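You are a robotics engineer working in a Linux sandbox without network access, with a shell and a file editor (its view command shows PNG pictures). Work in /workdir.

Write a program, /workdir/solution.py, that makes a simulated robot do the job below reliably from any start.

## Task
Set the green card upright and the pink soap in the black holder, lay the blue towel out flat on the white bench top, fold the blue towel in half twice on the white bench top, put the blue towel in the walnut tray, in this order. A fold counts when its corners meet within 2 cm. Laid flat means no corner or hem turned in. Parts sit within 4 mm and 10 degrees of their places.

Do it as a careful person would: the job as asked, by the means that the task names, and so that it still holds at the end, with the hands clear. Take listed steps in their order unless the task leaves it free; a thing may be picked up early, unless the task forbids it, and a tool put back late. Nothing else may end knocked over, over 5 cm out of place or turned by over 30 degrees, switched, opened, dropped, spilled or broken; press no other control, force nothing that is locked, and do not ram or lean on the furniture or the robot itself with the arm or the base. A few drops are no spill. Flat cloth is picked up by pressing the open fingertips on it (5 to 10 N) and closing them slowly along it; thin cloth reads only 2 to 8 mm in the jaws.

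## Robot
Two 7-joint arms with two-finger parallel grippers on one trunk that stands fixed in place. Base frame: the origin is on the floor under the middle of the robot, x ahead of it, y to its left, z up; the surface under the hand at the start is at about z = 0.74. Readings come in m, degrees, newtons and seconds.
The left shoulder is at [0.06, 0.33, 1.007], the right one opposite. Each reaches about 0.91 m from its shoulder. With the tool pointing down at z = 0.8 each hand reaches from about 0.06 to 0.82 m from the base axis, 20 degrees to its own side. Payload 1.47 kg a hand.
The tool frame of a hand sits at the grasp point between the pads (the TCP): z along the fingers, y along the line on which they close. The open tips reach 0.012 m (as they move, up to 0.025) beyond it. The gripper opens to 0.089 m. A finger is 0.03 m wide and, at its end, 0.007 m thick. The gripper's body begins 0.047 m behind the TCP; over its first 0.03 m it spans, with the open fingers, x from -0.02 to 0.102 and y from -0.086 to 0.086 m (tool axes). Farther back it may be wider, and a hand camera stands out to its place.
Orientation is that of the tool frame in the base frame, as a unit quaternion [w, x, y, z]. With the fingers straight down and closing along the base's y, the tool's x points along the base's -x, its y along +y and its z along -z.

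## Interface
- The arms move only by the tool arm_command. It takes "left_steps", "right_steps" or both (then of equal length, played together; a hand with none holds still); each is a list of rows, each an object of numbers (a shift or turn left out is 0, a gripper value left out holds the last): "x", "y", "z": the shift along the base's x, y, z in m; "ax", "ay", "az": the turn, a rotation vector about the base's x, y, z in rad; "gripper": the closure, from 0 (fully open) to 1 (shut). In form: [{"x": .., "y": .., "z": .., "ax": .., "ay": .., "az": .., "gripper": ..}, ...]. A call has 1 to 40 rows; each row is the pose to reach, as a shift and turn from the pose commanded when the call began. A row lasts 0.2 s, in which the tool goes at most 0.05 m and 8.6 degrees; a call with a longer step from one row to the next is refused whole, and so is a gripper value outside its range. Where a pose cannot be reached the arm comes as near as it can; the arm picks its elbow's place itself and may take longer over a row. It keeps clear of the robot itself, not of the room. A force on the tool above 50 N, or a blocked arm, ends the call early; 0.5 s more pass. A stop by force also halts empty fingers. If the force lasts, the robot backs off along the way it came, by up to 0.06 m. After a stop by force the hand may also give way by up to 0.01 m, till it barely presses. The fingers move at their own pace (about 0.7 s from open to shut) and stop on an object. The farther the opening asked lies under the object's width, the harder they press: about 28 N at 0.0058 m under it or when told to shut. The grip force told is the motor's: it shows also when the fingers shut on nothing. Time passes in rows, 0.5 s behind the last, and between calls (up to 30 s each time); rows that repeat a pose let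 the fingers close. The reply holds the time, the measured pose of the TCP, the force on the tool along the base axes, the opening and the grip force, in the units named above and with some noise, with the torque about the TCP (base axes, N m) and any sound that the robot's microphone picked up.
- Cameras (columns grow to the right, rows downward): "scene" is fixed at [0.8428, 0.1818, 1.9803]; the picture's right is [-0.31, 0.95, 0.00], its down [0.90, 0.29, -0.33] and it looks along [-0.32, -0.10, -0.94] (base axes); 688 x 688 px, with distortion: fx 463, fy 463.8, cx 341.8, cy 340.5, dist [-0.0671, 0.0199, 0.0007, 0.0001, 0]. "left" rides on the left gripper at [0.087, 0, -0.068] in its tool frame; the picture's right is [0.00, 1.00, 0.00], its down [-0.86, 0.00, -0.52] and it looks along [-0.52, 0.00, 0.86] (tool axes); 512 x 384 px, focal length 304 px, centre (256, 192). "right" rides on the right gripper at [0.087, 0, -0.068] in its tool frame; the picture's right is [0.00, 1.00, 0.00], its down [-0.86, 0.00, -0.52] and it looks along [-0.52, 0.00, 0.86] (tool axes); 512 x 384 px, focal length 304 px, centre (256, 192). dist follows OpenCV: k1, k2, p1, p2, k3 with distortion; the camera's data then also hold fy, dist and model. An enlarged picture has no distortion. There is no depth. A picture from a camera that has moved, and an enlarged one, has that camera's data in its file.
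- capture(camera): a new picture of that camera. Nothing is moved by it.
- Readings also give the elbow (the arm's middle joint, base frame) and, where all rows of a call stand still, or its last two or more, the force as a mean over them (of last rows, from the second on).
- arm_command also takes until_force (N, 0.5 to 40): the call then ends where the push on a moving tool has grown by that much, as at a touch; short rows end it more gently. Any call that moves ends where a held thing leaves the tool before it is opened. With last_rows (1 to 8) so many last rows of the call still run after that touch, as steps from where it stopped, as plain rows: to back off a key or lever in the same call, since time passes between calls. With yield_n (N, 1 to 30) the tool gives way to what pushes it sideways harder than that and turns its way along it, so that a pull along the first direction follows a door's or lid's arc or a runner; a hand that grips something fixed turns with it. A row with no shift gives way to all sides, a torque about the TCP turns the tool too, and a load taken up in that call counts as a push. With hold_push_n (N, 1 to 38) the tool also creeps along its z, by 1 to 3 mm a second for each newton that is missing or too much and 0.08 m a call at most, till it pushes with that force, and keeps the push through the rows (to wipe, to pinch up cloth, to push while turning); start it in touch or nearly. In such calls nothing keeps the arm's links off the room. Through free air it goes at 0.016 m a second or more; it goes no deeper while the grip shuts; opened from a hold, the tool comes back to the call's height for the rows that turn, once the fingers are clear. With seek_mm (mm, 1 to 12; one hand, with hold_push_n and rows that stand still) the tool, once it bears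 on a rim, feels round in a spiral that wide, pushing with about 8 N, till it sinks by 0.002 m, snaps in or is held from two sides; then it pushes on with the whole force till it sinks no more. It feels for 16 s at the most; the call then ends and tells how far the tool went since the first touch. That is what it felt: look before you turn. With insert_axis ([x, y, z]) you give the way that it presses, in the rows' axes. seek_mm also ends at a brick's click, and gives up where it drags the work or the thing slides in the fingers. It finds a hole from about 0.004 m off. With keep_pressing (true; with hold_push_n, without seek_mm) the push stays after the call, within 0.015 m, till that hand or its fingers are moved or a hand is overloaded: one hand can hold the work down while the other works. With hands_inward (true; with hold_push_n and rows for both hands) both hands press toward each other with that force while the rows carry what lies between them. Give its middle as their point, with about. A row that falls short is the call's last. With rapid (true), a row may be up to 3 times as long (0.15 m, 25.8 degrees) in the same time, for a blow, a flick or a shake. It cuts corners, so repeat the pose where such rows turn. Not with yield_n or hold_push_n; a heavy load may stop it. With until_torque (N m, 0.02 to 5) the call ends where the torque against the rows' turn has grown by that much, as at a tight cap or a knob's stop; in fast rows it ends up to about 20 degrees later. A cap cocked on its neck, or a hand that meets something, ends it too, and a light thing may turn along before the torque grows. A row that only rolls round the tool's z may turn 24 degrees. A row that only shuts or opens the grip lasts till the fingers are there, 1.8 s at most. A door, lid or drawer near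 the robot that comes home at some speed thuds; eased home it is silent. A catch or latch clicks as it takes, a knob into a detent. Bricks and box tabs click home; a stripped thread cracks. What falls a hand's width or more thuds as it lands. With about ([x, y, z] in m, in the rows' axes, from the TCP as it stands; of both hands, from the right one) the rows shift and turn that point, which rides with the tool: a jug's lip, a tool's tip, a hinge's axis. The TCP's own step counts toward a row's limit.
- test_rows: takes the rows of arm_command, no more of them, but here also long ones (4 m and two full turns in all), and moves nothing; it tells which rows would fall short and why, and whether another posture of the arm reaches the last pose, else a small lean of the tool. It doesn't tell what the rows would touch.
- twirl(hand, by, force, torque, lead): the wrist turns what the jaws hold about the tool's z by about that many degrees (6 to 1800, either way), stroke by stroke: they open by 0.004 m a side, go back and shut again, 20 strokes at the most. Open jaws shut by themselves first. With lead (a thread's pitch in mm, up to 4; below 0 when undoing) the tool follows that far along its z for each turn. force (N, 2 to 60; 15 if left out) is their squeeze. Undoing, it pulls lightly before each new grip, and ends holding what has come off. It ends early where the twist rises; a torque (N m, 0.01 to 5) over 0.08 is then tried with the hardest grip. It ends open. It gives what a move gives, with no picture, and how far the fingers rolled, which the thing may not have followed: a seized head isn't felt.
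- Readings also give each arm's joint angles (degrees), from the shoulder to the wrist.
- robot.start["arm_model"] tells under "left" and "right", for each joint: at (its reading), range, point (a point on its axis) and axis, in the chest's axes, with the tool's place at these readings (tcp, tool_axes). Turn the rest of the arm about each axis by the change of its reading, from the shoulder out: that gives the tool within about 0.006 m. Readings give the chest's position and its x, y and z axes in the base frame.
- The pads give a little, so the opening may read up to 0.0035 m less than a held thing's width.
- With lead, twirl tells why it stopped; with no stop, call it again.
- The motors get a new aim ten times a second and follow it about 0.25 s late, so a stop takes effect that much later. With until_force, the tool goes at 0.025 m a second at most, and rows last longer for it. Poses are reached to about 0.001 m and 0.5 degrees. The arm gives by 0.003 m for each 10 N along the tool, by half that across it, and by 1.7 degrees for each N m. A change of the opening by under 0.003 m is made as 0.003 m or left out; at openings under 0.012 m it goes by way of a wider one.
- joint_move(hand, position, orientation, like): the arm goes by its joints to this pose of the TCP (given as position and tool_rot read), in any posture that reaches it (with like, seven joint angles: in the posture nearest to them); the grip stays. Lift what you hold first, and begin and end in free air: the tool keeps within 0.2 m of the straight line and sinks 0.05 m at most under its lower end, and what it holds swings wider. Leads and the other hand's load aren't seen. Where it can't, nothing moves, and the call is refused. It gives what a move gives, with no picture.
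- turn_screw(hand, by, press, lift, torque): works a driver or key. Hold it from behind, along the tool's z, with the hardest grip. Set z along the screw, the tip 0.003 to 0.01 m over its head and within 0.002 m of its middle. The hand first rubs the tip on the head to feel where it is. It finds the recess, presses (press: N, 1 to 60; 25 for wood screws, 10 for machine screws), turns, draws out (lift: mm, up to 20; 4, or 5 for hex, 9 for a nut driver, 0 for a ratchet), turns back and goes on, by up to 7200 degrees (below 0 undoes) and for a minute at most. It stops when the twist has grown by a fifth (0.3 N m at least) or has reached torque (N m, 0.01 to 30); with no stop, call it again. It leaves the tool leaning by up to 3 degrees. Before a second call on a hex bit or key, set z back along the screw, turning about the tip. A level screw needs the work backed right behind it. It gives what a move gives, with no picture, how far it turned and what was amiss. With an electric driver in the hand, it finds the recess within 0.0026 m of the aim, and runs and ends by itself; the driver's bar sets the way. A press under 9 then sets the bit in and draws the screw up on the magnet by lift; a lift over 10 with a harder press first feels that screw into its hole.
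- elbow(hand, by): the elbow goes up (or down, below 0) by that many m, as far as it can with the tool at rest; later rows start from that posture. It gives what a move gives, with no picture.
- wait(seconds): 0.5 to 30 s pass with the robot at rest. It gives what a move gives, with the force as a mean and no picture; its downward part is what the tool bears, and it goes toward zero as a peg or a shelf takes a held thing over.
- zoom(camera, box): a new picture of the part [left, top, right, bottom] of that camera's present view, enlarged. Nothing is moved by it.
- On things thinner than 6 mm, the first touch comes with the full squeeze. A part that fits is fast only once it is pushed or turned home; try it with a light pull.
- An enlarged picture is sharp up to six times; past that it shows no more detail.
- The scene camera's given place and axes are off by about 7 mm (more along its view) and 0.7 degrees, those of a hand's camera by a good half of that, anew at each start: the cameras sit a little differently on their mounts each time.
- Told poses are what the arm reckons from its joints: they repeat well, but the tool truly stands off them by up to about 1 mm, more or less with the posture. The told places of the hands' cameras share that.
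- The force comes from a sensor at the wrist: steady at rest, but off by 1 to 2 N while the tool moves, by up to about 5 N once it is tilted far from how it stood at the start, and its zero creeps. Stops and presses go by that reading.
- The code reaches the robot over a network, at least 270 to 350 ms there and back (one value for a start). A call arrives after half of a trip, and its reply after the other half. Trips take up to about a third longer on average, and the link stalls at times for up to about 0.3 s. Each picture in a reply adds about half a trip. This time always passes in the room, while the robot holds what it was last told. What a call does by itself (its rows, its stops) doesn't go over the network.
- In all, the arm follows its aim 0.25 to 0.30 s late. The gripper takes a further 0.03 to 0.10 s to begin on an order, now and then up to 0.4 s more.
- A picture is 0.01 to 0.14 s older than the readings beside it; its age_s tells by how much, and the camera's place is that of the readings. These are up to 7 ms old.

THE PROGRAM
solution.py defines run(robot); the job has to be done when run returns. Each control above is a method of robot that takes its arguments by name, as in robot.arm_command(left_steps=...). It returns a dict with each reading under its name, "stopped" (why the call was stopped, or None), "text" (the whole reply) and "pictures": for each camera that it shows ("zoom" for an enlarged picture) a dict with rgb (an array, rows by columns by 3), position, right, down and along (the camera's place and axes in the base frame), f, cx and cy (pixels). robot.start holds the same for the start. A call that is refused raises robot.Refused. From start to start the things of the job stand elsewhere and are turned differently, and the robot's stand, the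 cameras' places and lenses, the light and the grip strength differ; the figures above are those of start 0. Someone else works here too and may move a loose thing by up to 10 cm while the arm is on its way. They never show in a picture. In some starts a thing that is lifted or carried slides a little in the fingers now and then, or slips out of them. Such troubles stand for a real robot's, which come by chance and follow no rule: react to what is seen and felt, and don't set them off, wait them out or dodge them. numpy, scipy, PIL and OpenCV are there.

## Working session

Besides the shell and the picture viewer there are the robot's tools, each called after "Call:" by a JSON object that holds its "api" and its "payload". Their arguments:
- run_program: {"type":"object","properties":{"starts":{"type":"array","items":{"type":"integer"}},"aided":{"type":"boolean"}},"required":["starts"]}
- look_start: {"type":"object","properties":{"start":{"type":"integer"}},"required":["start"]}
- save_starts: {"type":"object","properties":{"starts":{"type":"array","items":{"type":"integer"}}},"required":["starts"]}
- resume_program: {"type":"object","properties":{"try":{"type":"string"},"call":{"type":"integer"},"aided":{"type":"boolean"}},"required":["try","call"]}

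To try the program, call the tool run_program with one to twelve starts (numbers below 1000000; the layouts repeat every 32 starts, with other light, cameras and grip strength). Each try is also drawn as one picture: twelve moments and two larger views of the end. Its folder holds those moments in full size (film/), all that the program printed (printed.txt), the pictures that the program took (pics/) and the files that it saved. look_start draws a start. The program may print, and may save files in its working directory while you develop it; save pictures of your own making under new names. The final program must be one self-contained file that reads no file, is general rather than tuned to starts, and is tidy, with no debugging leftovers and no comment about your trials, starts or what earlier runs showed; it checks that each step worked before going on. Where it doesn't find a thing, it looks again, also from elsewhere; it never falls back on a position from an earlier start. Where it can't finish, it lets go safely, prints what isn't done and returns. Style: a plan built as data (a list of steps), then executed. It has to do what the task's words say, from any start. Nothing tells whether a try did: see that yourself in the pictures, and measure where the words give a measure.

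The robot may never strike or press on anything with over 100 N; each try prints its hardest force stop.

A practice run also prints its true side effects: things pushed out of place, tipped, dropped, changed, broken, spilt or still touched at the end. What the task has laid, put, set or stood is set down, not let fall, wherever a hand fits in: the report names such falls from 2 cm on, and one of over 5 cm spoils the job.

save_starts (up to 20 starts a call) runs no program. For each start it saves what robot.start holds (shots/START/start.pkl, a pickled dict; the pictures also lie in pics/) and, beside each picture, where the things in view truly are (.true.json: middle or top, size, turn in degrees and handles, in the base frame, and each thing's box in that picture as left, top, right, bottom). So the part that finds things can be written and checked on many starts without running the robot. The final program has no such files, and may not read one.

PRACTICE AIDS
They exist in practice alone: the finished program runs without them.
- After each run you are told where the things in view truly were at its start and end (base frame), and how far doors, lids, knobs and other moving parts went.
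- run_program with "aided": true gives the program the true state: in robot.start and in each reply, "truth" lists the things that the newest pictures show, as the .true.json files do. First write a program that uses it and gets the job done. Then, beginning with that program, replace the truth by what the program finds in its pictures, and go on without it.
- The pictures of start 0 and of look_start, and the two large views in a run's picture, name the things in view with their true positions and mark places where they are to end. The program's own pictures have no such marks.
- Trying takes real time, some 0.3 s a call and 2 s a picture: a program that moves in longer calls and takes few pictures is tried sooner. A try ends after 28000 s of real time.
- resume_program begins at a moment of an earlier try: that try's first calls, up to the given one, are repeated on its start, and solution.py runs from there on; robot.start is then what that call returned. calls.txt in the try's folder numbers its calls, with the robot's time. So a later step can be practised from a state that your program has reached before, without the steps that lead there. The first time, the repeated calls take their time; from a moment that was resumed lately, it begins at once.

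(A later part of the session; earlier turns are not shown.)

Call:
{"api": "run_program", "payload": {"starts": [212,213,214,215,216,217,218,219,220,221,222,223], "aided": false}}

```text
start 212: the program ran to its end; ended at 893 s after 371 calls; force stops 0; side effects: none; picture: runs/146_start212/film.png
truly, at the start (base frame, m): black holder middle [0.561, 0.403, 0.755], turned -7.0 degrees; green card middle [0.711, 0.18, 0.783], turned -61.0 degrees; pink soap middle [0.618, 0.18, 0.749], turned 106.0 degrees; blue towel middle [0.609, -0.021, 0.759], its own corners [[0.548, -0.031, 0.743], [0.651, -0.124, 0.743], [0.712, 0.13, 0.744], [0.472, 0.008, 0.743]], 34% lying open; white bench top top [0.729, -0.1, 0.74], turned -90.0 degrees; tray top [0.643, -0.368, 0.745], turned -74.0 degrees; cream card middle [0.747, 0.201, 0.783], turned -61.0 degrees; walnut tray middle [0.643, -0.368, 0.752], turned -74.0 degrees
truly, at the end (base frame, m): black holder middle [0.561, 0.403, 0.755], turned -7.0 degrees; green card middle [0.566, 0.436, 0.791], turned -8.0 degrees; pink soap middle [0.559, 0.386, 0.765], turned -7.0 degrees; blue towel middle [0.646, -0.393, 0.759], its own corners [[0.718, -0.289, 0.749], [0.712, -0.296, 0.767], [0.716, -0.286, 0.762], [0.723, -0.289, 0.755]], 26% lying open; white bench top top [0.729, -0.1, 0.74], turned -90.0 degrees; tray top [0.652, -0.392, 0.745], turned -75.0 degrees
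24 s, done: get ready
90 s, done: set the green card upright in the black holder
135 s, done: set the pink soap in the black holder
299 s, not yet: lay the blue towel out flat
431 s, not yet: lay the blue towel out flat
548 s, not yet: lay the blue towel out flat
592 s, not yet: lay the blue towel out flat
638 s, not yet: lay the blue towel out flat
686 s, done: lay the blue towel out flat
730 s, done: fold the blue towel in half
the corners look 23 mm apart
the corners look 16 mm apart
the corners look 15 mm apart
837 s, done: fold the blue towel in half again
the corners look 12 mm apart
887 s, done: put the blue towel in the walnut tray

start 213: the program ran to its end; ended at 1135 s after 476 calls; force stops 0; side effects: none; picture: runs/146_start213/film.png
truly, at the start (base frame, m): black holder middle [0.497, 0.413, 0.755], turned 102.0 degrees; green card middle [0.674, 0.528, 0.783], turned -103.0 degrees; pink soap middle [0.446, 0.559, 0.749], turned -146.0 degrees; blue towel middle [0.51, 0.19, 0.759], its own corners [[0.441, 0.167, 0.743], [0.568, 0.096, 0.743], [0.601, 0.348, 0.744], [0.383, 0.176, 0.746]], 32% lying open; white bench top top [0.679, 0.15, 0.74], turned -90.0 degrees; tray top [0.571, -0.239, 0.745], turned -77.0 degrees; walnut tray middle [0.571, -0.239, 0.752], turned -77.0 degrees
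truly, at the end (base frame, m): black holder middle [0.497, 0.413, 0.755], turned 102.0 degrees; green card middle [0.467, 0.407, 0.791], turned 102.0 degrees; pink soap middle [0.515, 0.417, 0.765], turned -77.0 degrees; blue towel middle [0.568, -0.241, 0.759], its own corners [[0.648, -0.147, 0.748], [0.641, -0.153, 0.769], [0.646, -0.141, 0.765], [0.645, -0.146, 0.754]], 25% lying open; white bench top top [0.679, 0.15, 0.74], turned -90.0 degrees; tray top [0.571, -0.239, 0.745], turned -77.0 degrees
26 s, done: get ready
90 s, done: set the green card upright in the black holder
126 s, done: set the pink soap in the black holder
243 s, done: lay the blue towel out flat
282 s, done: fold the blue towel in half
the corners look 25 mm apart
the corners look 25 mm apart
the corners look 26 mm apart
the corners look 25 mm apart
the corners look 26 mm apart
514 s, not yet: fold the blue towel in half again
trouble: no short hem of the towel could be taken
866 s, not yet: lay the blue towel out flat
947 s, done: lay the blue towel out flat
979 s, done: fold the blue towel in half
the corners look 20 mm apart
the corners look 15 mm apart
the corners look 15 mm apart
1080 s, done: fold the blue towel in half again
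the corners look 11 mm apart
1130 s, done: put the blue towel in the walnut tray

start 214: the program ran to its end; ended at 508 s after 236 calls; force stops 0; side effects: none; picture: runs/146_start214/film.png
truly, at the start (base frame, m): black holder middle [0.385, 0.413, 0.755], turned 68.0 degrees; green card middle [0.526, 0.255, 0.783], turned -102.0 degrees; pink soap middle [0.335, 0.137, 0.749], turned -36.0 degrees; blue towel middle [0.483, -0.024, 0.76], its own corners [[0.405, -0.02, 0.743], [0.497, -0.136, 0.743], [0.624, 0.091, 0.744], [0.389, -0.034, 0.769]], 31% lying open; white bench top top [0.579, -0.05, 0.74], turned -90.0 degrees; tray top [0.501, -0.422, 0.745], turned -62.0 degrees; cream card middle [0.567, 0.246, 0.783], turned -102.0 degrees; red card middle [0.608, 0.237, 0.783], turned -102.0 degrees; oak card rack middle [0.567, 0.246, 0.751], turned -102.0 degrees; walnut tray middle [0.501, -0.422, 0.752], turned -62.0 degrees
truly, at the end (base frame, m): black holder middle [0.385, 0.413, 0.755], turned 68.0 degrees; green card middle [0.356, 0.425, 0.791], turned -112.0 degrees; pink soap middle [0.403, 0.406, 0.765], turned -112.0 degrees; blue towel middle [0.498, -0.42, 0.759], its own corners [[0.554, -0.307, 0.766], [0.558, -0.311, 0.755], [0.554, -0.31, 0.748], [0.551, -0.314, 0.774]], 25% lying open; white bench top top [0.579, -0.05, 0.74], turned -90.0 degrees; tray top [0.501, -0.422, 0.745], turned -62.0 degrees; walnut tray middle [0.501, -0.422, 0.752], turned -62.0 degrees
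25 s, done: get ready
84 s, done: set the green card upright in the black holder
122 s, done: set the pink soap in the black holder
225 s, not yet: lay the blue towel out flat
267 s, done: lay the blue towel out flat
304 s, done: fold the blue towel in half
the corners look 24 mm apart
the corners look 18 mm apart
the corners look 14 mm apart
the corners look 13 mm apart
454 s, done: fold the blue towel in half again
the corners look 11 mm apart
504 s, done: put the blue towel in the walnut tray

start 215: the program ran to its end; ended at 821 s after 342 calls; force stops 0; side effects: none; picture: runs/146_start215/film.png
truly, at the start (base frame, m): black holder middle [0.476, 0.195, 0.755], turned 91.0 degrees; green card middle [0.741, 0.34, 0.783], turned -118.0 degrees; pink soap middle [0.646, 0.25, 0.749], turned 80.0 degrees; blue towel middle [0.544, 0.013, 0.759], its own corners [[0.487, -0.016, 0.743], [0.609, -0.079, 0.743], [0.618, 0.184, 0.743], [0.417, -0.016, 0.747]], 33% lying open; white bench top top [0.729, 0.0, 0.74], turned -90.0 degrees; tray top [0.611, -0.344, 0.745], turned -95.0 degrees; walnut tray middle [0.611, -0.344, 0.752], turned -95.0 degrees
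truly, at the end (base frame, m): black holder middle [0.476, 0.195, 0.755], turned 91.0 degrees; green card middle [0.446, 0.193, 0.791], turned 91.0 degrees; pink soap middle [0.494, 0.196, 0.765], turned 92.0 degrees; blue towel middle [0.617, -0.336, 0.757], its own corners [[0.729, -0.283, 0.766], [0.725, -0.275, 0.748], [0.729, -0.275, 0.754], [0.728, -0.269, 0.762]], 26% lying open; white bench top top [0.729, 0.0, 0.74], turned -90.0 degrees; tray top [0.611, -0.344, 0.745], turned -95.0 degrees
22 s, done: get ready
87 s, done: set the green card upright in the black holder
143 s, done: set the pink soap in the black holder
293 s, not yet: lay the blue towel out flat
334 s, not yet: lay the blue towel out flat
595 s, done: lay the blue towel out flat
633 s, done: fold the blue towel in half
the corners look 25 mm apart
the corners look 15 mm apart
the corners look 16 mm apart
756 s, done: fold the blue towel in half again
the corners look 13 mm apart
815 s, done: put the blue towel in the walnut tray

start 216: the program ran to its end; ended at 1499 s after 609 calls; force stops 0; side effects: none; picture: runs/146_start216/film.png
truly, at the start (base frame, m): black holder middle [0.505, 0.269, 0.755], turned 174.0 degrees; green card middle [0.727, 0.242, 0.783], turned -117.0 degrees; pink soap middle [0.507, 0.405, 0.749], turned -17.0 degrees; blue towel middle [0.512, -0.02, 0.76], its own corners [[0.454, -0.028, 0.743], [0.549, -0.124, 0.743], [0.598, 0.132, 0.744], [0.386, -0.033, 0.766]], 29% lying open; white bench top top [0.679, -0.05, 0.74], turned -90.0 degrees; tray top [0.602, -0.275, 0.745], turned -81.0 degrees; walnut tray middle [0.602, -0.275, 0.752], turned -81.0 degrees; cream card middle [0.765, 0.223, 0.783], turned -117.0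 degrees; oak card rack middle [0.765, 0.223, 0.751], turned -117.0 degrees; red card middle [0.802, 0.203, 0.783], turned -117.0 degrees
truly, at the end (base frame, m): black holder middle [0.506, 0.27, 0.755], turned 172.0 degrees; green card middle [0.502, 0.241, 0.791], turned 172.0 degrees; pink soap middle [0.507, 0.287, 0.765], turned -8.0 degrees; blue towel middle [0.603, -0.32, 0.759], its own corners [[0.688, -0.229, 0.755], [0.685, -0.222, 0.764], [0.694, -0.238, 0.765], [0.683, -0.234, 0.749]], 26% lying open; white bench top top [0.679, -0.05, 0.74], turned -90.0 degrees; tray top [0.609, -0.314, 0.745], turned -82.0 degrees
22 s, done: get ready
106 s, not yet: set the green card upright in the black holder
138 s, done: set the green card upright in the black holder
183 s, done: set the pink soap in the black holder
trouble: no short hem of the towel could be taken
387 s, not yet: lay the blue towel out flat
506 s, not yet: lay the blue towel out flat
624 s, not yet: lay the blue towel out flat
737 s, not yet: lay the blue towel out flat
856 s, done: lay the blue towel out flat
892 s, done: fold the blue towel in half
the corners look 26 mm apart
the corners look 30 mm apart
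998 s, not yet: fold the blue towel in half again
1151 s, not yet: lay the blue towel out flat
1193 s, not yet: lay the blue towel out flat
1242 s, done: lay the blue towel out flat
1286 s, done: fold the blue towel in half
the corners look 20 mm apart
the corners look 19 mm apart
the corners look 18 mm apart
the corners look 18 mm apart
1432 s, done: fold the blue towel in half again
the corners look 18 mm apart
1494 s, done: put the blue towel in the walnut tray

start 217: the program ran to its end; ended at 994 s after 427 calls; force stops 0; side effects: none; picture: runs/146_start217/film.png
truly, at the start (base frame, m): black holder middle [0.454, 0.364, 0.755], turned 7.0 degrees; green card middle [0.608, 0.286, 0.783], turned -75.0 degrees; pink soap middle [0.418, 0.2, 0.749], turned -164.0 degrees; blue towel middle [0.457, 0.03, 0.761], its own corners [[0.387, 0.034, 0.743], [0.47, -0.077, 0.743], [0.591, 0.126, 0.743], [0.344, 0.035, 0.766]], 28% lying open; white bench top top [0.629, 0.0, 0.74], turned -90.0 degrees; tray top [0.563, -0.332, 0.745], turned -75.0 degrees; cream card middle [0.648, 0.297, 0.783], turned -75.0 degrees; oak card rack middle [0.649, 0.297, 0.751], turned -75.0 degrees; red card middle [0.689, 0.309, 0.783], turned -75.0 degrees
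truly, at the end (base frame, m): black holder middle [0.454, 0.364, 0.755], turned 7.0 degrees; green card middle [0.45, 0.395, 0.791], turned 6.0 degrees; pink soap middle [0.456, 0.345, 0.765], turned -174.0 degrees; blue towel middle [0.56, -0.324, 0.758], its own corners [[0.647, -0.233, 0.754], [0.649, -0.23, 0.76], [0.652, -0.243, 0.769], [0.647, -0.232, 0.748]], 26% lying open; white bench top top [0.629, 0.0, 0.74], turned -90.0 degrees; tray top [0.563, -0.332, 0.745], turned -75.0 degrees; walnut tray middle [0.563, -0.332, 0.752], turned -75.0 degrees
22 s, done: get ready
85 s, done: set the green card upright in the black holder
140 s, done: set the pink soap in the black holder
264 s, not yet: lay the blue towel out flat
310 s, done: lay the blue towel out flat
349 s, done: fold the blue towel in half
the corners look 22 mm apart
the corners look 26 mm apart
the corners look 25 mm apart
the corners look 20 mm apart
the corners look 86 mm apart
594 s, not yet: fold the blue towel in half again
748 s, not yet: lay the blue towel out flat
794 s, done: lay the blue towel out flat
829 s, done: fold the blue towel in half
the corners look 18 mm apart
the corners look 16 mm apart
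the corners look 16 mm apart
935 s, done: fold the blue towel in half again
the corners look 14 mm apart
989 s, done: put the blue towel in the walnut tray

start 218: the program ran to its end; ended at 2519 s after 1075 calls; force stops 0; side effects: none; picture: runs/146_start218/film.png
truly, at the start (base frame, m): black holder middle [0.272, 0.344, 0.755], turned -125.0 degrees; green card middle [0.482, 0.345, 0.783], turned -84.0 degrees; pink soap middle [0.355, 0.216, 0.749], turned 73.0 degrees; blue towel middle [0.373, 0.06, 0.76], its own corners [[0.299, 0.037, 0.743], [0.429, -0.033, 0.743], [0.457, 0.213, 0.743], [0.255, 0.036, 0.776]], 29% lying open; white bench top top [0.529, 0.0, 0.74], turned -90.0 degrees; tray top [0.425, -0.247, 0.745], turned -89.0 degrees; cream card middle [0.524, 0.349, 0.783], turned -84.0 degrees; walnut tray middle [0.425, -0.247, 0.752], turned -89.0 degrees; red card middle [0.566, 0.354, 0.783], turned -84.0 degrees; oak card rack middle [0.524, 0.349, 0.751], turned -84.0 degrees
truly, at the end (base frame, m): black holder middle [0.274, 0.344, 0.755], turned -126.0 degrees; green card middle [0.301, 0.326, 0.791], turned 54.0 degrees; pink soap middle [0.26, 0.355, 0.765], turned -127.0 degrees; blue towel middle [0.41, -0.272, 0.759], its own corners [[0.509, -0.195, 0.766], [0.513, -0.201, 0.753], [0.509, -0.199, 0.748], [0.508, -0.208, 0.774]], 25% lying open; white bench top top [0.529, 0.0, 0.74], turned -90.0 degrees; tray top [0.418, -0.265, 0.745], turned -92.0 degrees; cream card middle [0.524, 0.349, 0.783], turned -84.0 degrees; oak card rack middle [0.524, 0.349, 0.751], turned -84.0 degrees; red card middle [0.566, 0.353, 0.783], turned -84.0 degrees; walnut tray middle [0.418, -0.265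, 0.752], turned -92.0 degrees
20 s, done: get ready
91 s, not yet: set the green card upright in the black holder
137 s, done: set the green card upright in the black holder
192 s, done: set the pink soap in the black holder
323 s, not yet: lay the blue towel out flat
367 s, done: lay the blue towel out flat
404 s, done: fold the blue towel in half
the corners look 21 mm apart
487 s, not yet: fold the blue towel in half again
626 s, not yet: lay the blue towel out flat
670 s, done: lay the blue towel out flat
709 s, done: fold the blue towel in half
the corners look 26 mm apart
the corners look 21 mm apart
the corners look 18 mm apart
the corners look 18 mm apart
the corners look 18 mm apart
the corners look 17 mm apart
984 s, done: fold the blue towel in half again
the corners look 23 mm apart
1035 s, not yet: put the blue towel in the walnut tray
the corners look 28 mm apart
1197 s, not yet: lay the blue towel out flat
1239 s, done: lay the blue towel out flat
1281 s, done: fold the blue towel in half
the corners look 23 mm apart
the corners look 24 mm apart
the corners look 19 mm apart
the corners look 20 mm apart
the corners look 19 mm apart
the corners look 17 mm apart
1539 s, done: fold the blue towel in half again
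the corners look 22 mm apart
1618 s, not yet: put the blue towel in the walnut tray
the corners look 23 mm apart
1796 s, not yet: lay the blue towel out flat
1891 s, not yet: lay the blue towel out flat
1939 s, done: lay the blue towel out flat
1980 s, done: fold the blue towel in half
the corners look 39 mm apart
the corners look 29 mm apart
2101 s, not yet: fold the blue towel in half again
2216 s, not yet: lay the blue towel out flat
2322 s, done: lay the blue towel out flat
2362 s, done: fold the blue towel in half
the corners look 24 mm apart
the corners look 17 mm apart
the corners look 17 mm apart
2464 s, done: fold the blue towel in half again
the corners look 13 mm apart
2514 s, done: put the blue towel in the walnut tray

start 219: the program ran to its end; ended at 500 s after 235 calls; force stops 0; side effects: none; picture: runs/146_start219/film.png
truly, at the start (base frame, m): black holder middle [0.493, 0.039, 0.755], turned -142.0 degrees; green card middle [0.659, 0.065, 0.783], turned -106.0 degrees; pink soap middle [0.637, 0.24, 0.749], turned 127.0 degrees; blue towel middle [0.501, -0.195, 0.762], its own corners [[0.436, -0.199, 0.743], [0.527, -0.301, 0.743], [0.613, -0.07, 0.743], [0.386, -0.203, 0.759]], 29% lying open; white bench top top [0.679, -0.25, 0.74], turned -90.0 degrees; tray top [0.608, -0.556, 0.745], turned -92.0 degrees
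truly, at the end (base frame, m): black holder middle [0.493, 0.04, 0.755], turned -142.0 degrees; green card middle [0.514, 0.016, 0.791], turned 39.0 degrees; pink soap middle [0.48, 0.054, 0.765], turned -142.0 degrees; blue towel middle [0.612, -0.564, 0.759], its own corners [[0.728, -0.509, 0.766], [0.716, -0.504, 0.748], [0.718, -0.504, 0.754], [0.724, -0.501, 0.764]], 25% lying open; white bench top top [0.679, -0.25, 0.74], turned -90.0 degrees; tray top [0.608, -0.556, 0.745], turned -92.0 degrees; walnut tray middle [0.608, -0.556, 0.752], turned -92.0 degrees
23 s, done: get ready
trouble: stopped in row 6 (left hand): the held thing left the tool; the commanded pose is now the measured one
61 s, not yet: set the green card upright in the black holder
114 s, done: set the green card upright in the black holder
trouble: the pink soap is not in the hand
133 s, not yet: set the pink soap in the black holder
176 s, done: set the pink soap in the black holder
224 s, not yet: lay the blue towel out flat
262 s, done: lay the blue towel out flat
300 s, done: fold the blue towel in half
the corners look 21 mm apart
the corners look 19 mm apart
the corners look 11 mm apart
the corners look 10 mm apart
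445 s, done: fold the blue towel in half again
the corners look 13 mm apart
495 s, done: put the blue towel in the walnut tray

start 220: the program ran to its end; ended at 3217 s after 2197 calls; force stops 0; side effects: none; picture: runs/146_start220/film.png
truly, at the start (base frame, m): black holder middle [0.33, 0.63, 0.755], turned -164.0 degrees; green card middle [0.618, 0.417, 0.783], turned -80.0 degrees; pink soap middle [0.328, 0.456, 0.749], turned -151.0 degrees; blue towel middle [0.526, 0.264, 0.761], its own corners [[0.454, 0.259, 0.743], [0.55, 0.158, 0.743], [0.652, 0.383, 0.765], [0.399, 0.282, 0.766]], 29% lying open; white bench top top [0.579, 0.2, 0.74], turned -90.0 degrees; tray top [0.505, -0.193, 0.745], turned -91.0 degrees; walnut tray middle [0.505, -0.193, 0.752], turned -91.0 degrees
truly, at the end (base frame, m): black holder middle [0.33, 0.63, 0.755], turned -164.0 degrees; green card middle [0.625, 0.416, 0.763], turned -80.0 degrees; pink soap middle [0.328, 0.456, 0.749], turned -151.0 degrees; blue towel middle [0.527, 0.264, 0.76], its own corners [[0.454, 0.259, 0.743], [0.55, 0.158, 0.743], [0.662, 0.369, 0.76], [0.399, 0.285, 0.762]], 30% lying open; white bench top top [0.579, 0.2, 0.74], turned -90.0 degrees; tray top [0.505, -0.193, 0.745], turned -91.0 degrees; cream card middle [0.662, 0.424, 0.783], turned -80.0 degrees
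hand): the held thing left the tool; the commanded pose is now the measured one
77 s, not yet: set the green card upright in the black holder
trouble: the green card does not stay in view
241 s, not yet: set the green card upright in the black holder
trouble: the green card does not stay in view
410 s, not yet: set the green card upright in the black holder
trouble: the green card does not stay in view
579 s, not yet: set the green card upright in the black holder
trouble: the green card does not stay in view
749 s, not yet: set the green card upright in the black holder
trouble: the green card does not stay in view
915 s, not yet: set the green card upright in the black holder
trouble: the green card does not stay in view
1080 s, not yet: set the green card upright in the black holder
trouble: the green card does not stay in view
1244 s, not yet: set the green card upright in the black holder
trouble: the green card does not stay in view
1407 s, not yet: set the green card upright in the black holder
trouble: the green card does not stay in view
1571 s, not yet: set the green card upright in the black holder
trouble: the green card does not stay in view
1734 s, not yet: set the green card upright in the black holder
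trouble: the green card does not stay in view
1896 s, not yet: set the green card upright in the black holder
trouble: the green card does not stay in view
2062 s, not yet: set the green card upright in the black holder
trouble: the green card does not stay in view
2224 s, not yet: set the green card upright in the black holder
trouble: the green card does not stay in view
2394 s, not yet: set the green card upright in the black holder
trouble: the green card does not stay in view
2557 s, not yet: set the green card upright in the black holder
trouble: the green card does not stay in view
2720 s, not yet: set the green card upright in the black holder
trouble: the green card does not stay in view
2882 s, not yet: set the green card upright in the black holder
trouble: the green card does not stay in view
3042 s, not yet: set the green card upright in the black holder
trouble: the green card does not stay in view
3210 s, not yet: set the green card upright in the black holder
not done: set the green card upright in the black holder
not done: set the pink soap in the black holder
not done: lay the blue towel out flat
not done: fold the blue towel in half
not done: fold the blue towel in half again
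not done: put the blue towel in the walnut tray

start 221: the program ran to its end; ended at 4242 s after 1749 calls; force stops 0; side effects: none; picture: runs/146_start221/film.png
truly, at the start (base frame, m): black holder middle [0.453, -0.002, 0.755], turned 137.0 degrees; green card middle [0.67, -0.126, 0.783], turned -56.0 degrees; pink soap middle [0.69, 0.018, 0.749], turned 166.0 degrees; blue towel middle [0.596, -0.31, 0.762], its own corners [[0.519, -0.314, 0.743], [0.633, -0.405, 0.743], [0.697, -0.177, 0.743], [0.48, -0.308, 0.79]], 27% lying open; white bench top top [0.729, -0.4, 0.74], turned -90.0 degrees; tray top [0.561, -0.777, 0.745], turned -85.0 degrees
truly, at the end (base frame, m): black holder middle [0.452, -0.003, 0.755], turned 139.0 degrees; green card middle [0.432, -0.025, 0.791], turned -41.0 degrees; pink soap middle [0.465, 0.011, 0.765], turned 139.0 degrees; blue towel middle [0.591, -0.269, 0.756], its own corners [[0.65, -0.159, 0.743], [0.646, -0.156, 0.762], [0.633, -0.147, 0.755], [0.648, -0.157, 0.749]], 26% lying open; white bench top top [0.729, -0.4, 0.74], turned -90.0 degrees; tray top [0.561, -0.777, 0.745], turned -85.0 degrees
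d be taken
408 s, not yet: lay the blue towel out flat
569 s, not yet: lay the blue towel out flat
617 s, not yet: lay the blue towel out flat
677 s, not yet: lay the blue towel out flat
724 s, done: lay the blue towel out flat
768 s, done: fold the blue towel in half
the corners look 53 mm apart
817 s, not yet: fold the blue towel in half again
956 s, done: lay the blue towel out flat
994 s, done: fold the blue towel in half
trouble: the top layer of the towel is not smooth
1066 s, not yet: fold the blue towel in half again
1243 s, done: lay the blue towel out flat
1273 s, done: fold the blue towel in half
the corners look 31 mm apart
the corners look 23 mm apart
1426 s, not yet: fold the blue towel in half again
1499 s, not yet: lay the blue towel out flat
1710 s, not yet: lay the blue towel out flat
1826 s, not yet: lay the blue towel out flat
1876 s, done: lay the blue towel out flat
1916 s, not yet: fold the blue towel in half
2024 s, done: lay the blue towel out flat
2064 s, done: fold the blue towel in half
the corners look 105 mm apart
2124 s, not yet: fold the blue towel in half again
2375 s, done: lay the blue towel out flat
2411 s, done: fold the blue towel in half
the corners look 19 mm apart
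the corners look 22 mm apart
the corners look 25 mm apart
the corners look 23 mm apart
2619 s, not yet: fold the blue towel in half again
2773 s, done: lay the blue towel out flat
2813 s, done: fold the blue towel in half
the corners look 21 mm apart
the corners look 21 mm apart
the corners look 20 mm apart
2942 s, not yet: fold the blue towel in half again
3021 s, done: lay the blue towel out flat
3059 s, done: fold the blue towel in half
trouble: the top layer of the towel is not smooth
3129 s, not yet: fold the blue towel in half again
trouble: no short hem of the towel could be taken
3410 s, not yet: lay the blue towel out flat
3672 s, not yet: lay the blue towel out flat
3774 s, not yet: lay the blue towel out flat
3821 s, done: lay the blue towel out flat
3857 s, done: fold the blue towel in half
trouble: the top layer of the towel is not smooth
3913 s, not yet: fold the blue towel in half again
4069 s, done: lay the blue towel out flat
4101 s, done: fold the blue towel in half
the corners look 41 mm apart
the corners look 22 mm apart
4238 s, not yet: fold the blue towel in half again
not done: lay the blue towel out flat
not done: fold the blue towel in half
not done: fold the blue towel in half again
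not done: put the blue towel in the walnut tray

start 222: the program ran to its end; ended at 2877 s after 1163 calls; force stops 0; side effects: none; picture: runs/146_start222/film.png
truly, at the start (base frame, m): black holder middle [0.601, 0.288, 0.755], turned 0.0 degrees; green card middle [0.702, 0.144, 0.783], turned -77.0 degrees; pink soap middle [0.624, 0.086, 0.749], turned 96.0 degrees; blue towel middle [0.632, -0.125, 0.76], its own corners [[0.55, -0.134, 0.743], [0.67, -0.222, 0.743], [0.744, 0.018, 0.744], [0.517, -0.14, 0.77]], 29% lying open; white bench top top [0.779, -0.15, 0.74], turned -90.0 degrees; tray top [0.691, -0.532, 0.745], turned -66.0 degrees
truly, at the end (base frame, m): black holder middle [0.601, 0.288, 0.755], turned 0.0 degrees; green card middle [0.601, 0.318, 0.791], turned 0.0 degrees; pink soap middle [0.602, 0.27, 0.765], turned 0.0 degrees; blue towel middle [0.708, -0.558, 0.759], its own corners [[0.778, -0.46, 0.772], [0.782, -0.458, 0.748], [0.783, -0.457, 0.754], [0.773, -0.451, 0.768]], 26% lying open; white bench top top [0.779, -0.15, 0.74], turned -90.0 degrees; tray top [0.715, -0.555, 0.745], turned -67.0 degrees
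26 s, done: get ready
88 s, done: set the green card upright in the black holder
133 s, done: set the pink soap in the black holder
262 s, done: lay the blue towel out flat
297 s, done: fold the blue towel in half
the corners look 22 mm apart
the corners look 21 mm apart
the corners look 85 mm apart
444 s, not yet: fold the blue towel in half again
547 s, not yet: lay the blue towel out flat
674 s, not yet: lay the blue towel out flat
795 s, not yet: lay the blue towel out flat
848 s, done: lay the blue towel out flat
887 s, done: fold the blue towel in half
the corners look 19 mm apart
the corners look 19 mm apart
the corners look 11 mm apart
1018 s, done: fold the blue towel in half again
the corners look 19 mm apart
1081 s, not yet: put the blue towel in the walnut tray
the corners look 27 mm apart
1205 s, not yet: lay the blue towel out flat
1316 s, not yet: lay the blue towel out flat
1366 s, not yet: lay the blue towel out flat
1418 s, done: lay the blue towel out flat
1458 s, done: fold the blue towel in half
the corners look 114 mm apart
1530 s, not yet: fold the blue towel in half again
1745 s, done: lay the blue towel out flat
1780 s, done: fold the blue towel in half
trouble: the fingers hold no cloth
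1858 s, not yet: fold the blue towel in half again
1985 s, done: lay the blue towel out flat
2023 s, done: fold the blue towel in half
the corners look 123 mm apart
2154 s, not yet: fold the blue towel in half again
2283 s, not yet: lay the blue towel out flat
2335 s, done: lay the blue towel out flat
2378 s, done: fold the blue towel in half
2426 s, not yet: fold the blue towel in half again
2623 s, done: lay the blue towel out flat
2667 s, done: fold the blue towel in half
the corners look 20 mm apart
the corners look 19 mm apart
the corners look 16 mm apart
the corners look 16 mm apart
2819 s, done: fold the blue towel in half again
the corners look 15 mm apart
2872 s, done: put the blue towel in the walnut tray

start 223: the program ran to its end; ended at 521 s after 223 calls; force stops 0; side effects: none; picture: runs/146_start223/film.png
truly, at the start (base frame, m): black holder middle [0.376, 0.593, 0.755], turned -54.0 degrees; green card middle [0.626, 0.545, 0.783], turned -60.0 degrees; pink soap middle [0.5, 0.672, 0.749], turned -103.0 degrees; blue towel middle [0.408, 0.348, 0.759], its own corners [[0.341, 0.326, 0.743], [0.453, 0.243, 0.743], [0.521, 0.493, 0.743], [0.29, 0.342, 0.761]], 32% lying open; white bench top top [0.579, 0.3, 0.74], turned -90.0 degrees; tray top [0.476, -0.048, 0.745], turned -83.0 degrees; walnut tray middle [0.476, -0.048, 0.752], turned -83.0 degrees; cream card middle [0.662, 0.566, 0.783], turned -60.0 degrees; oak card rack middle [0.662, 0.566, 0.751], turned -60.0 degrees; red card middle [0.699, 0.586, 0.783], turned -60.0 degrees
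truly, at the end (base frame, m): black holder middle [0.376, 0.593, 0.755], turned -54.0 degrees; green card middle [0.401, 0.613, 0.791], turned 126.0 degrees; pink soap middle [0.362, 0.584, 0.765], turned -54.0 degrees; blue towel middle [0.478, -0.041, 0.758], its own corners [[0.58, 0.026, 0.769], [0.575, 0.038, 0.748], [0.577, 0.037, 0.754], [0.577, 0.041, 0.764]], 26% lying open; white bench top top [0.579, 0.3, 0.74], turned -90.0 degrees; tray top [0.476, -0.048, 0.745], turned -83.0 degrees; cream card middle [0.662, 0.565, 0.783], turned -60.0 degrees
24 s, done: get ready
95 s, done: set the green card upright in the black holder
142 s, done: set the pink soap in the black holder
275 s, not yet: lay the blue towel out flat
327 s, done: lay the blue towel out flat
362 s, done: fold the blue towel in half
the corners look 21 mm apart
the corners look 18 mm apart
the corners look 18 mm apart
461 s, done: fold the blue towel in half again
the corners look 15 mm apart
515 s, done: put the blue towel in the walnut tray
```

```bash
cd /workdir; cmp solution.py final_v8.py && echo same; wc -l solution.py; ls runs | tail -15
```

```text
same
2408 solution.py
145_start209
145_start210
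145_start211
146_start212
146_start213
146_start214
146_start215
146_start216
146_start217
146_start218
146_start219
146_start220
146_start221
146_start222
146_start223
```

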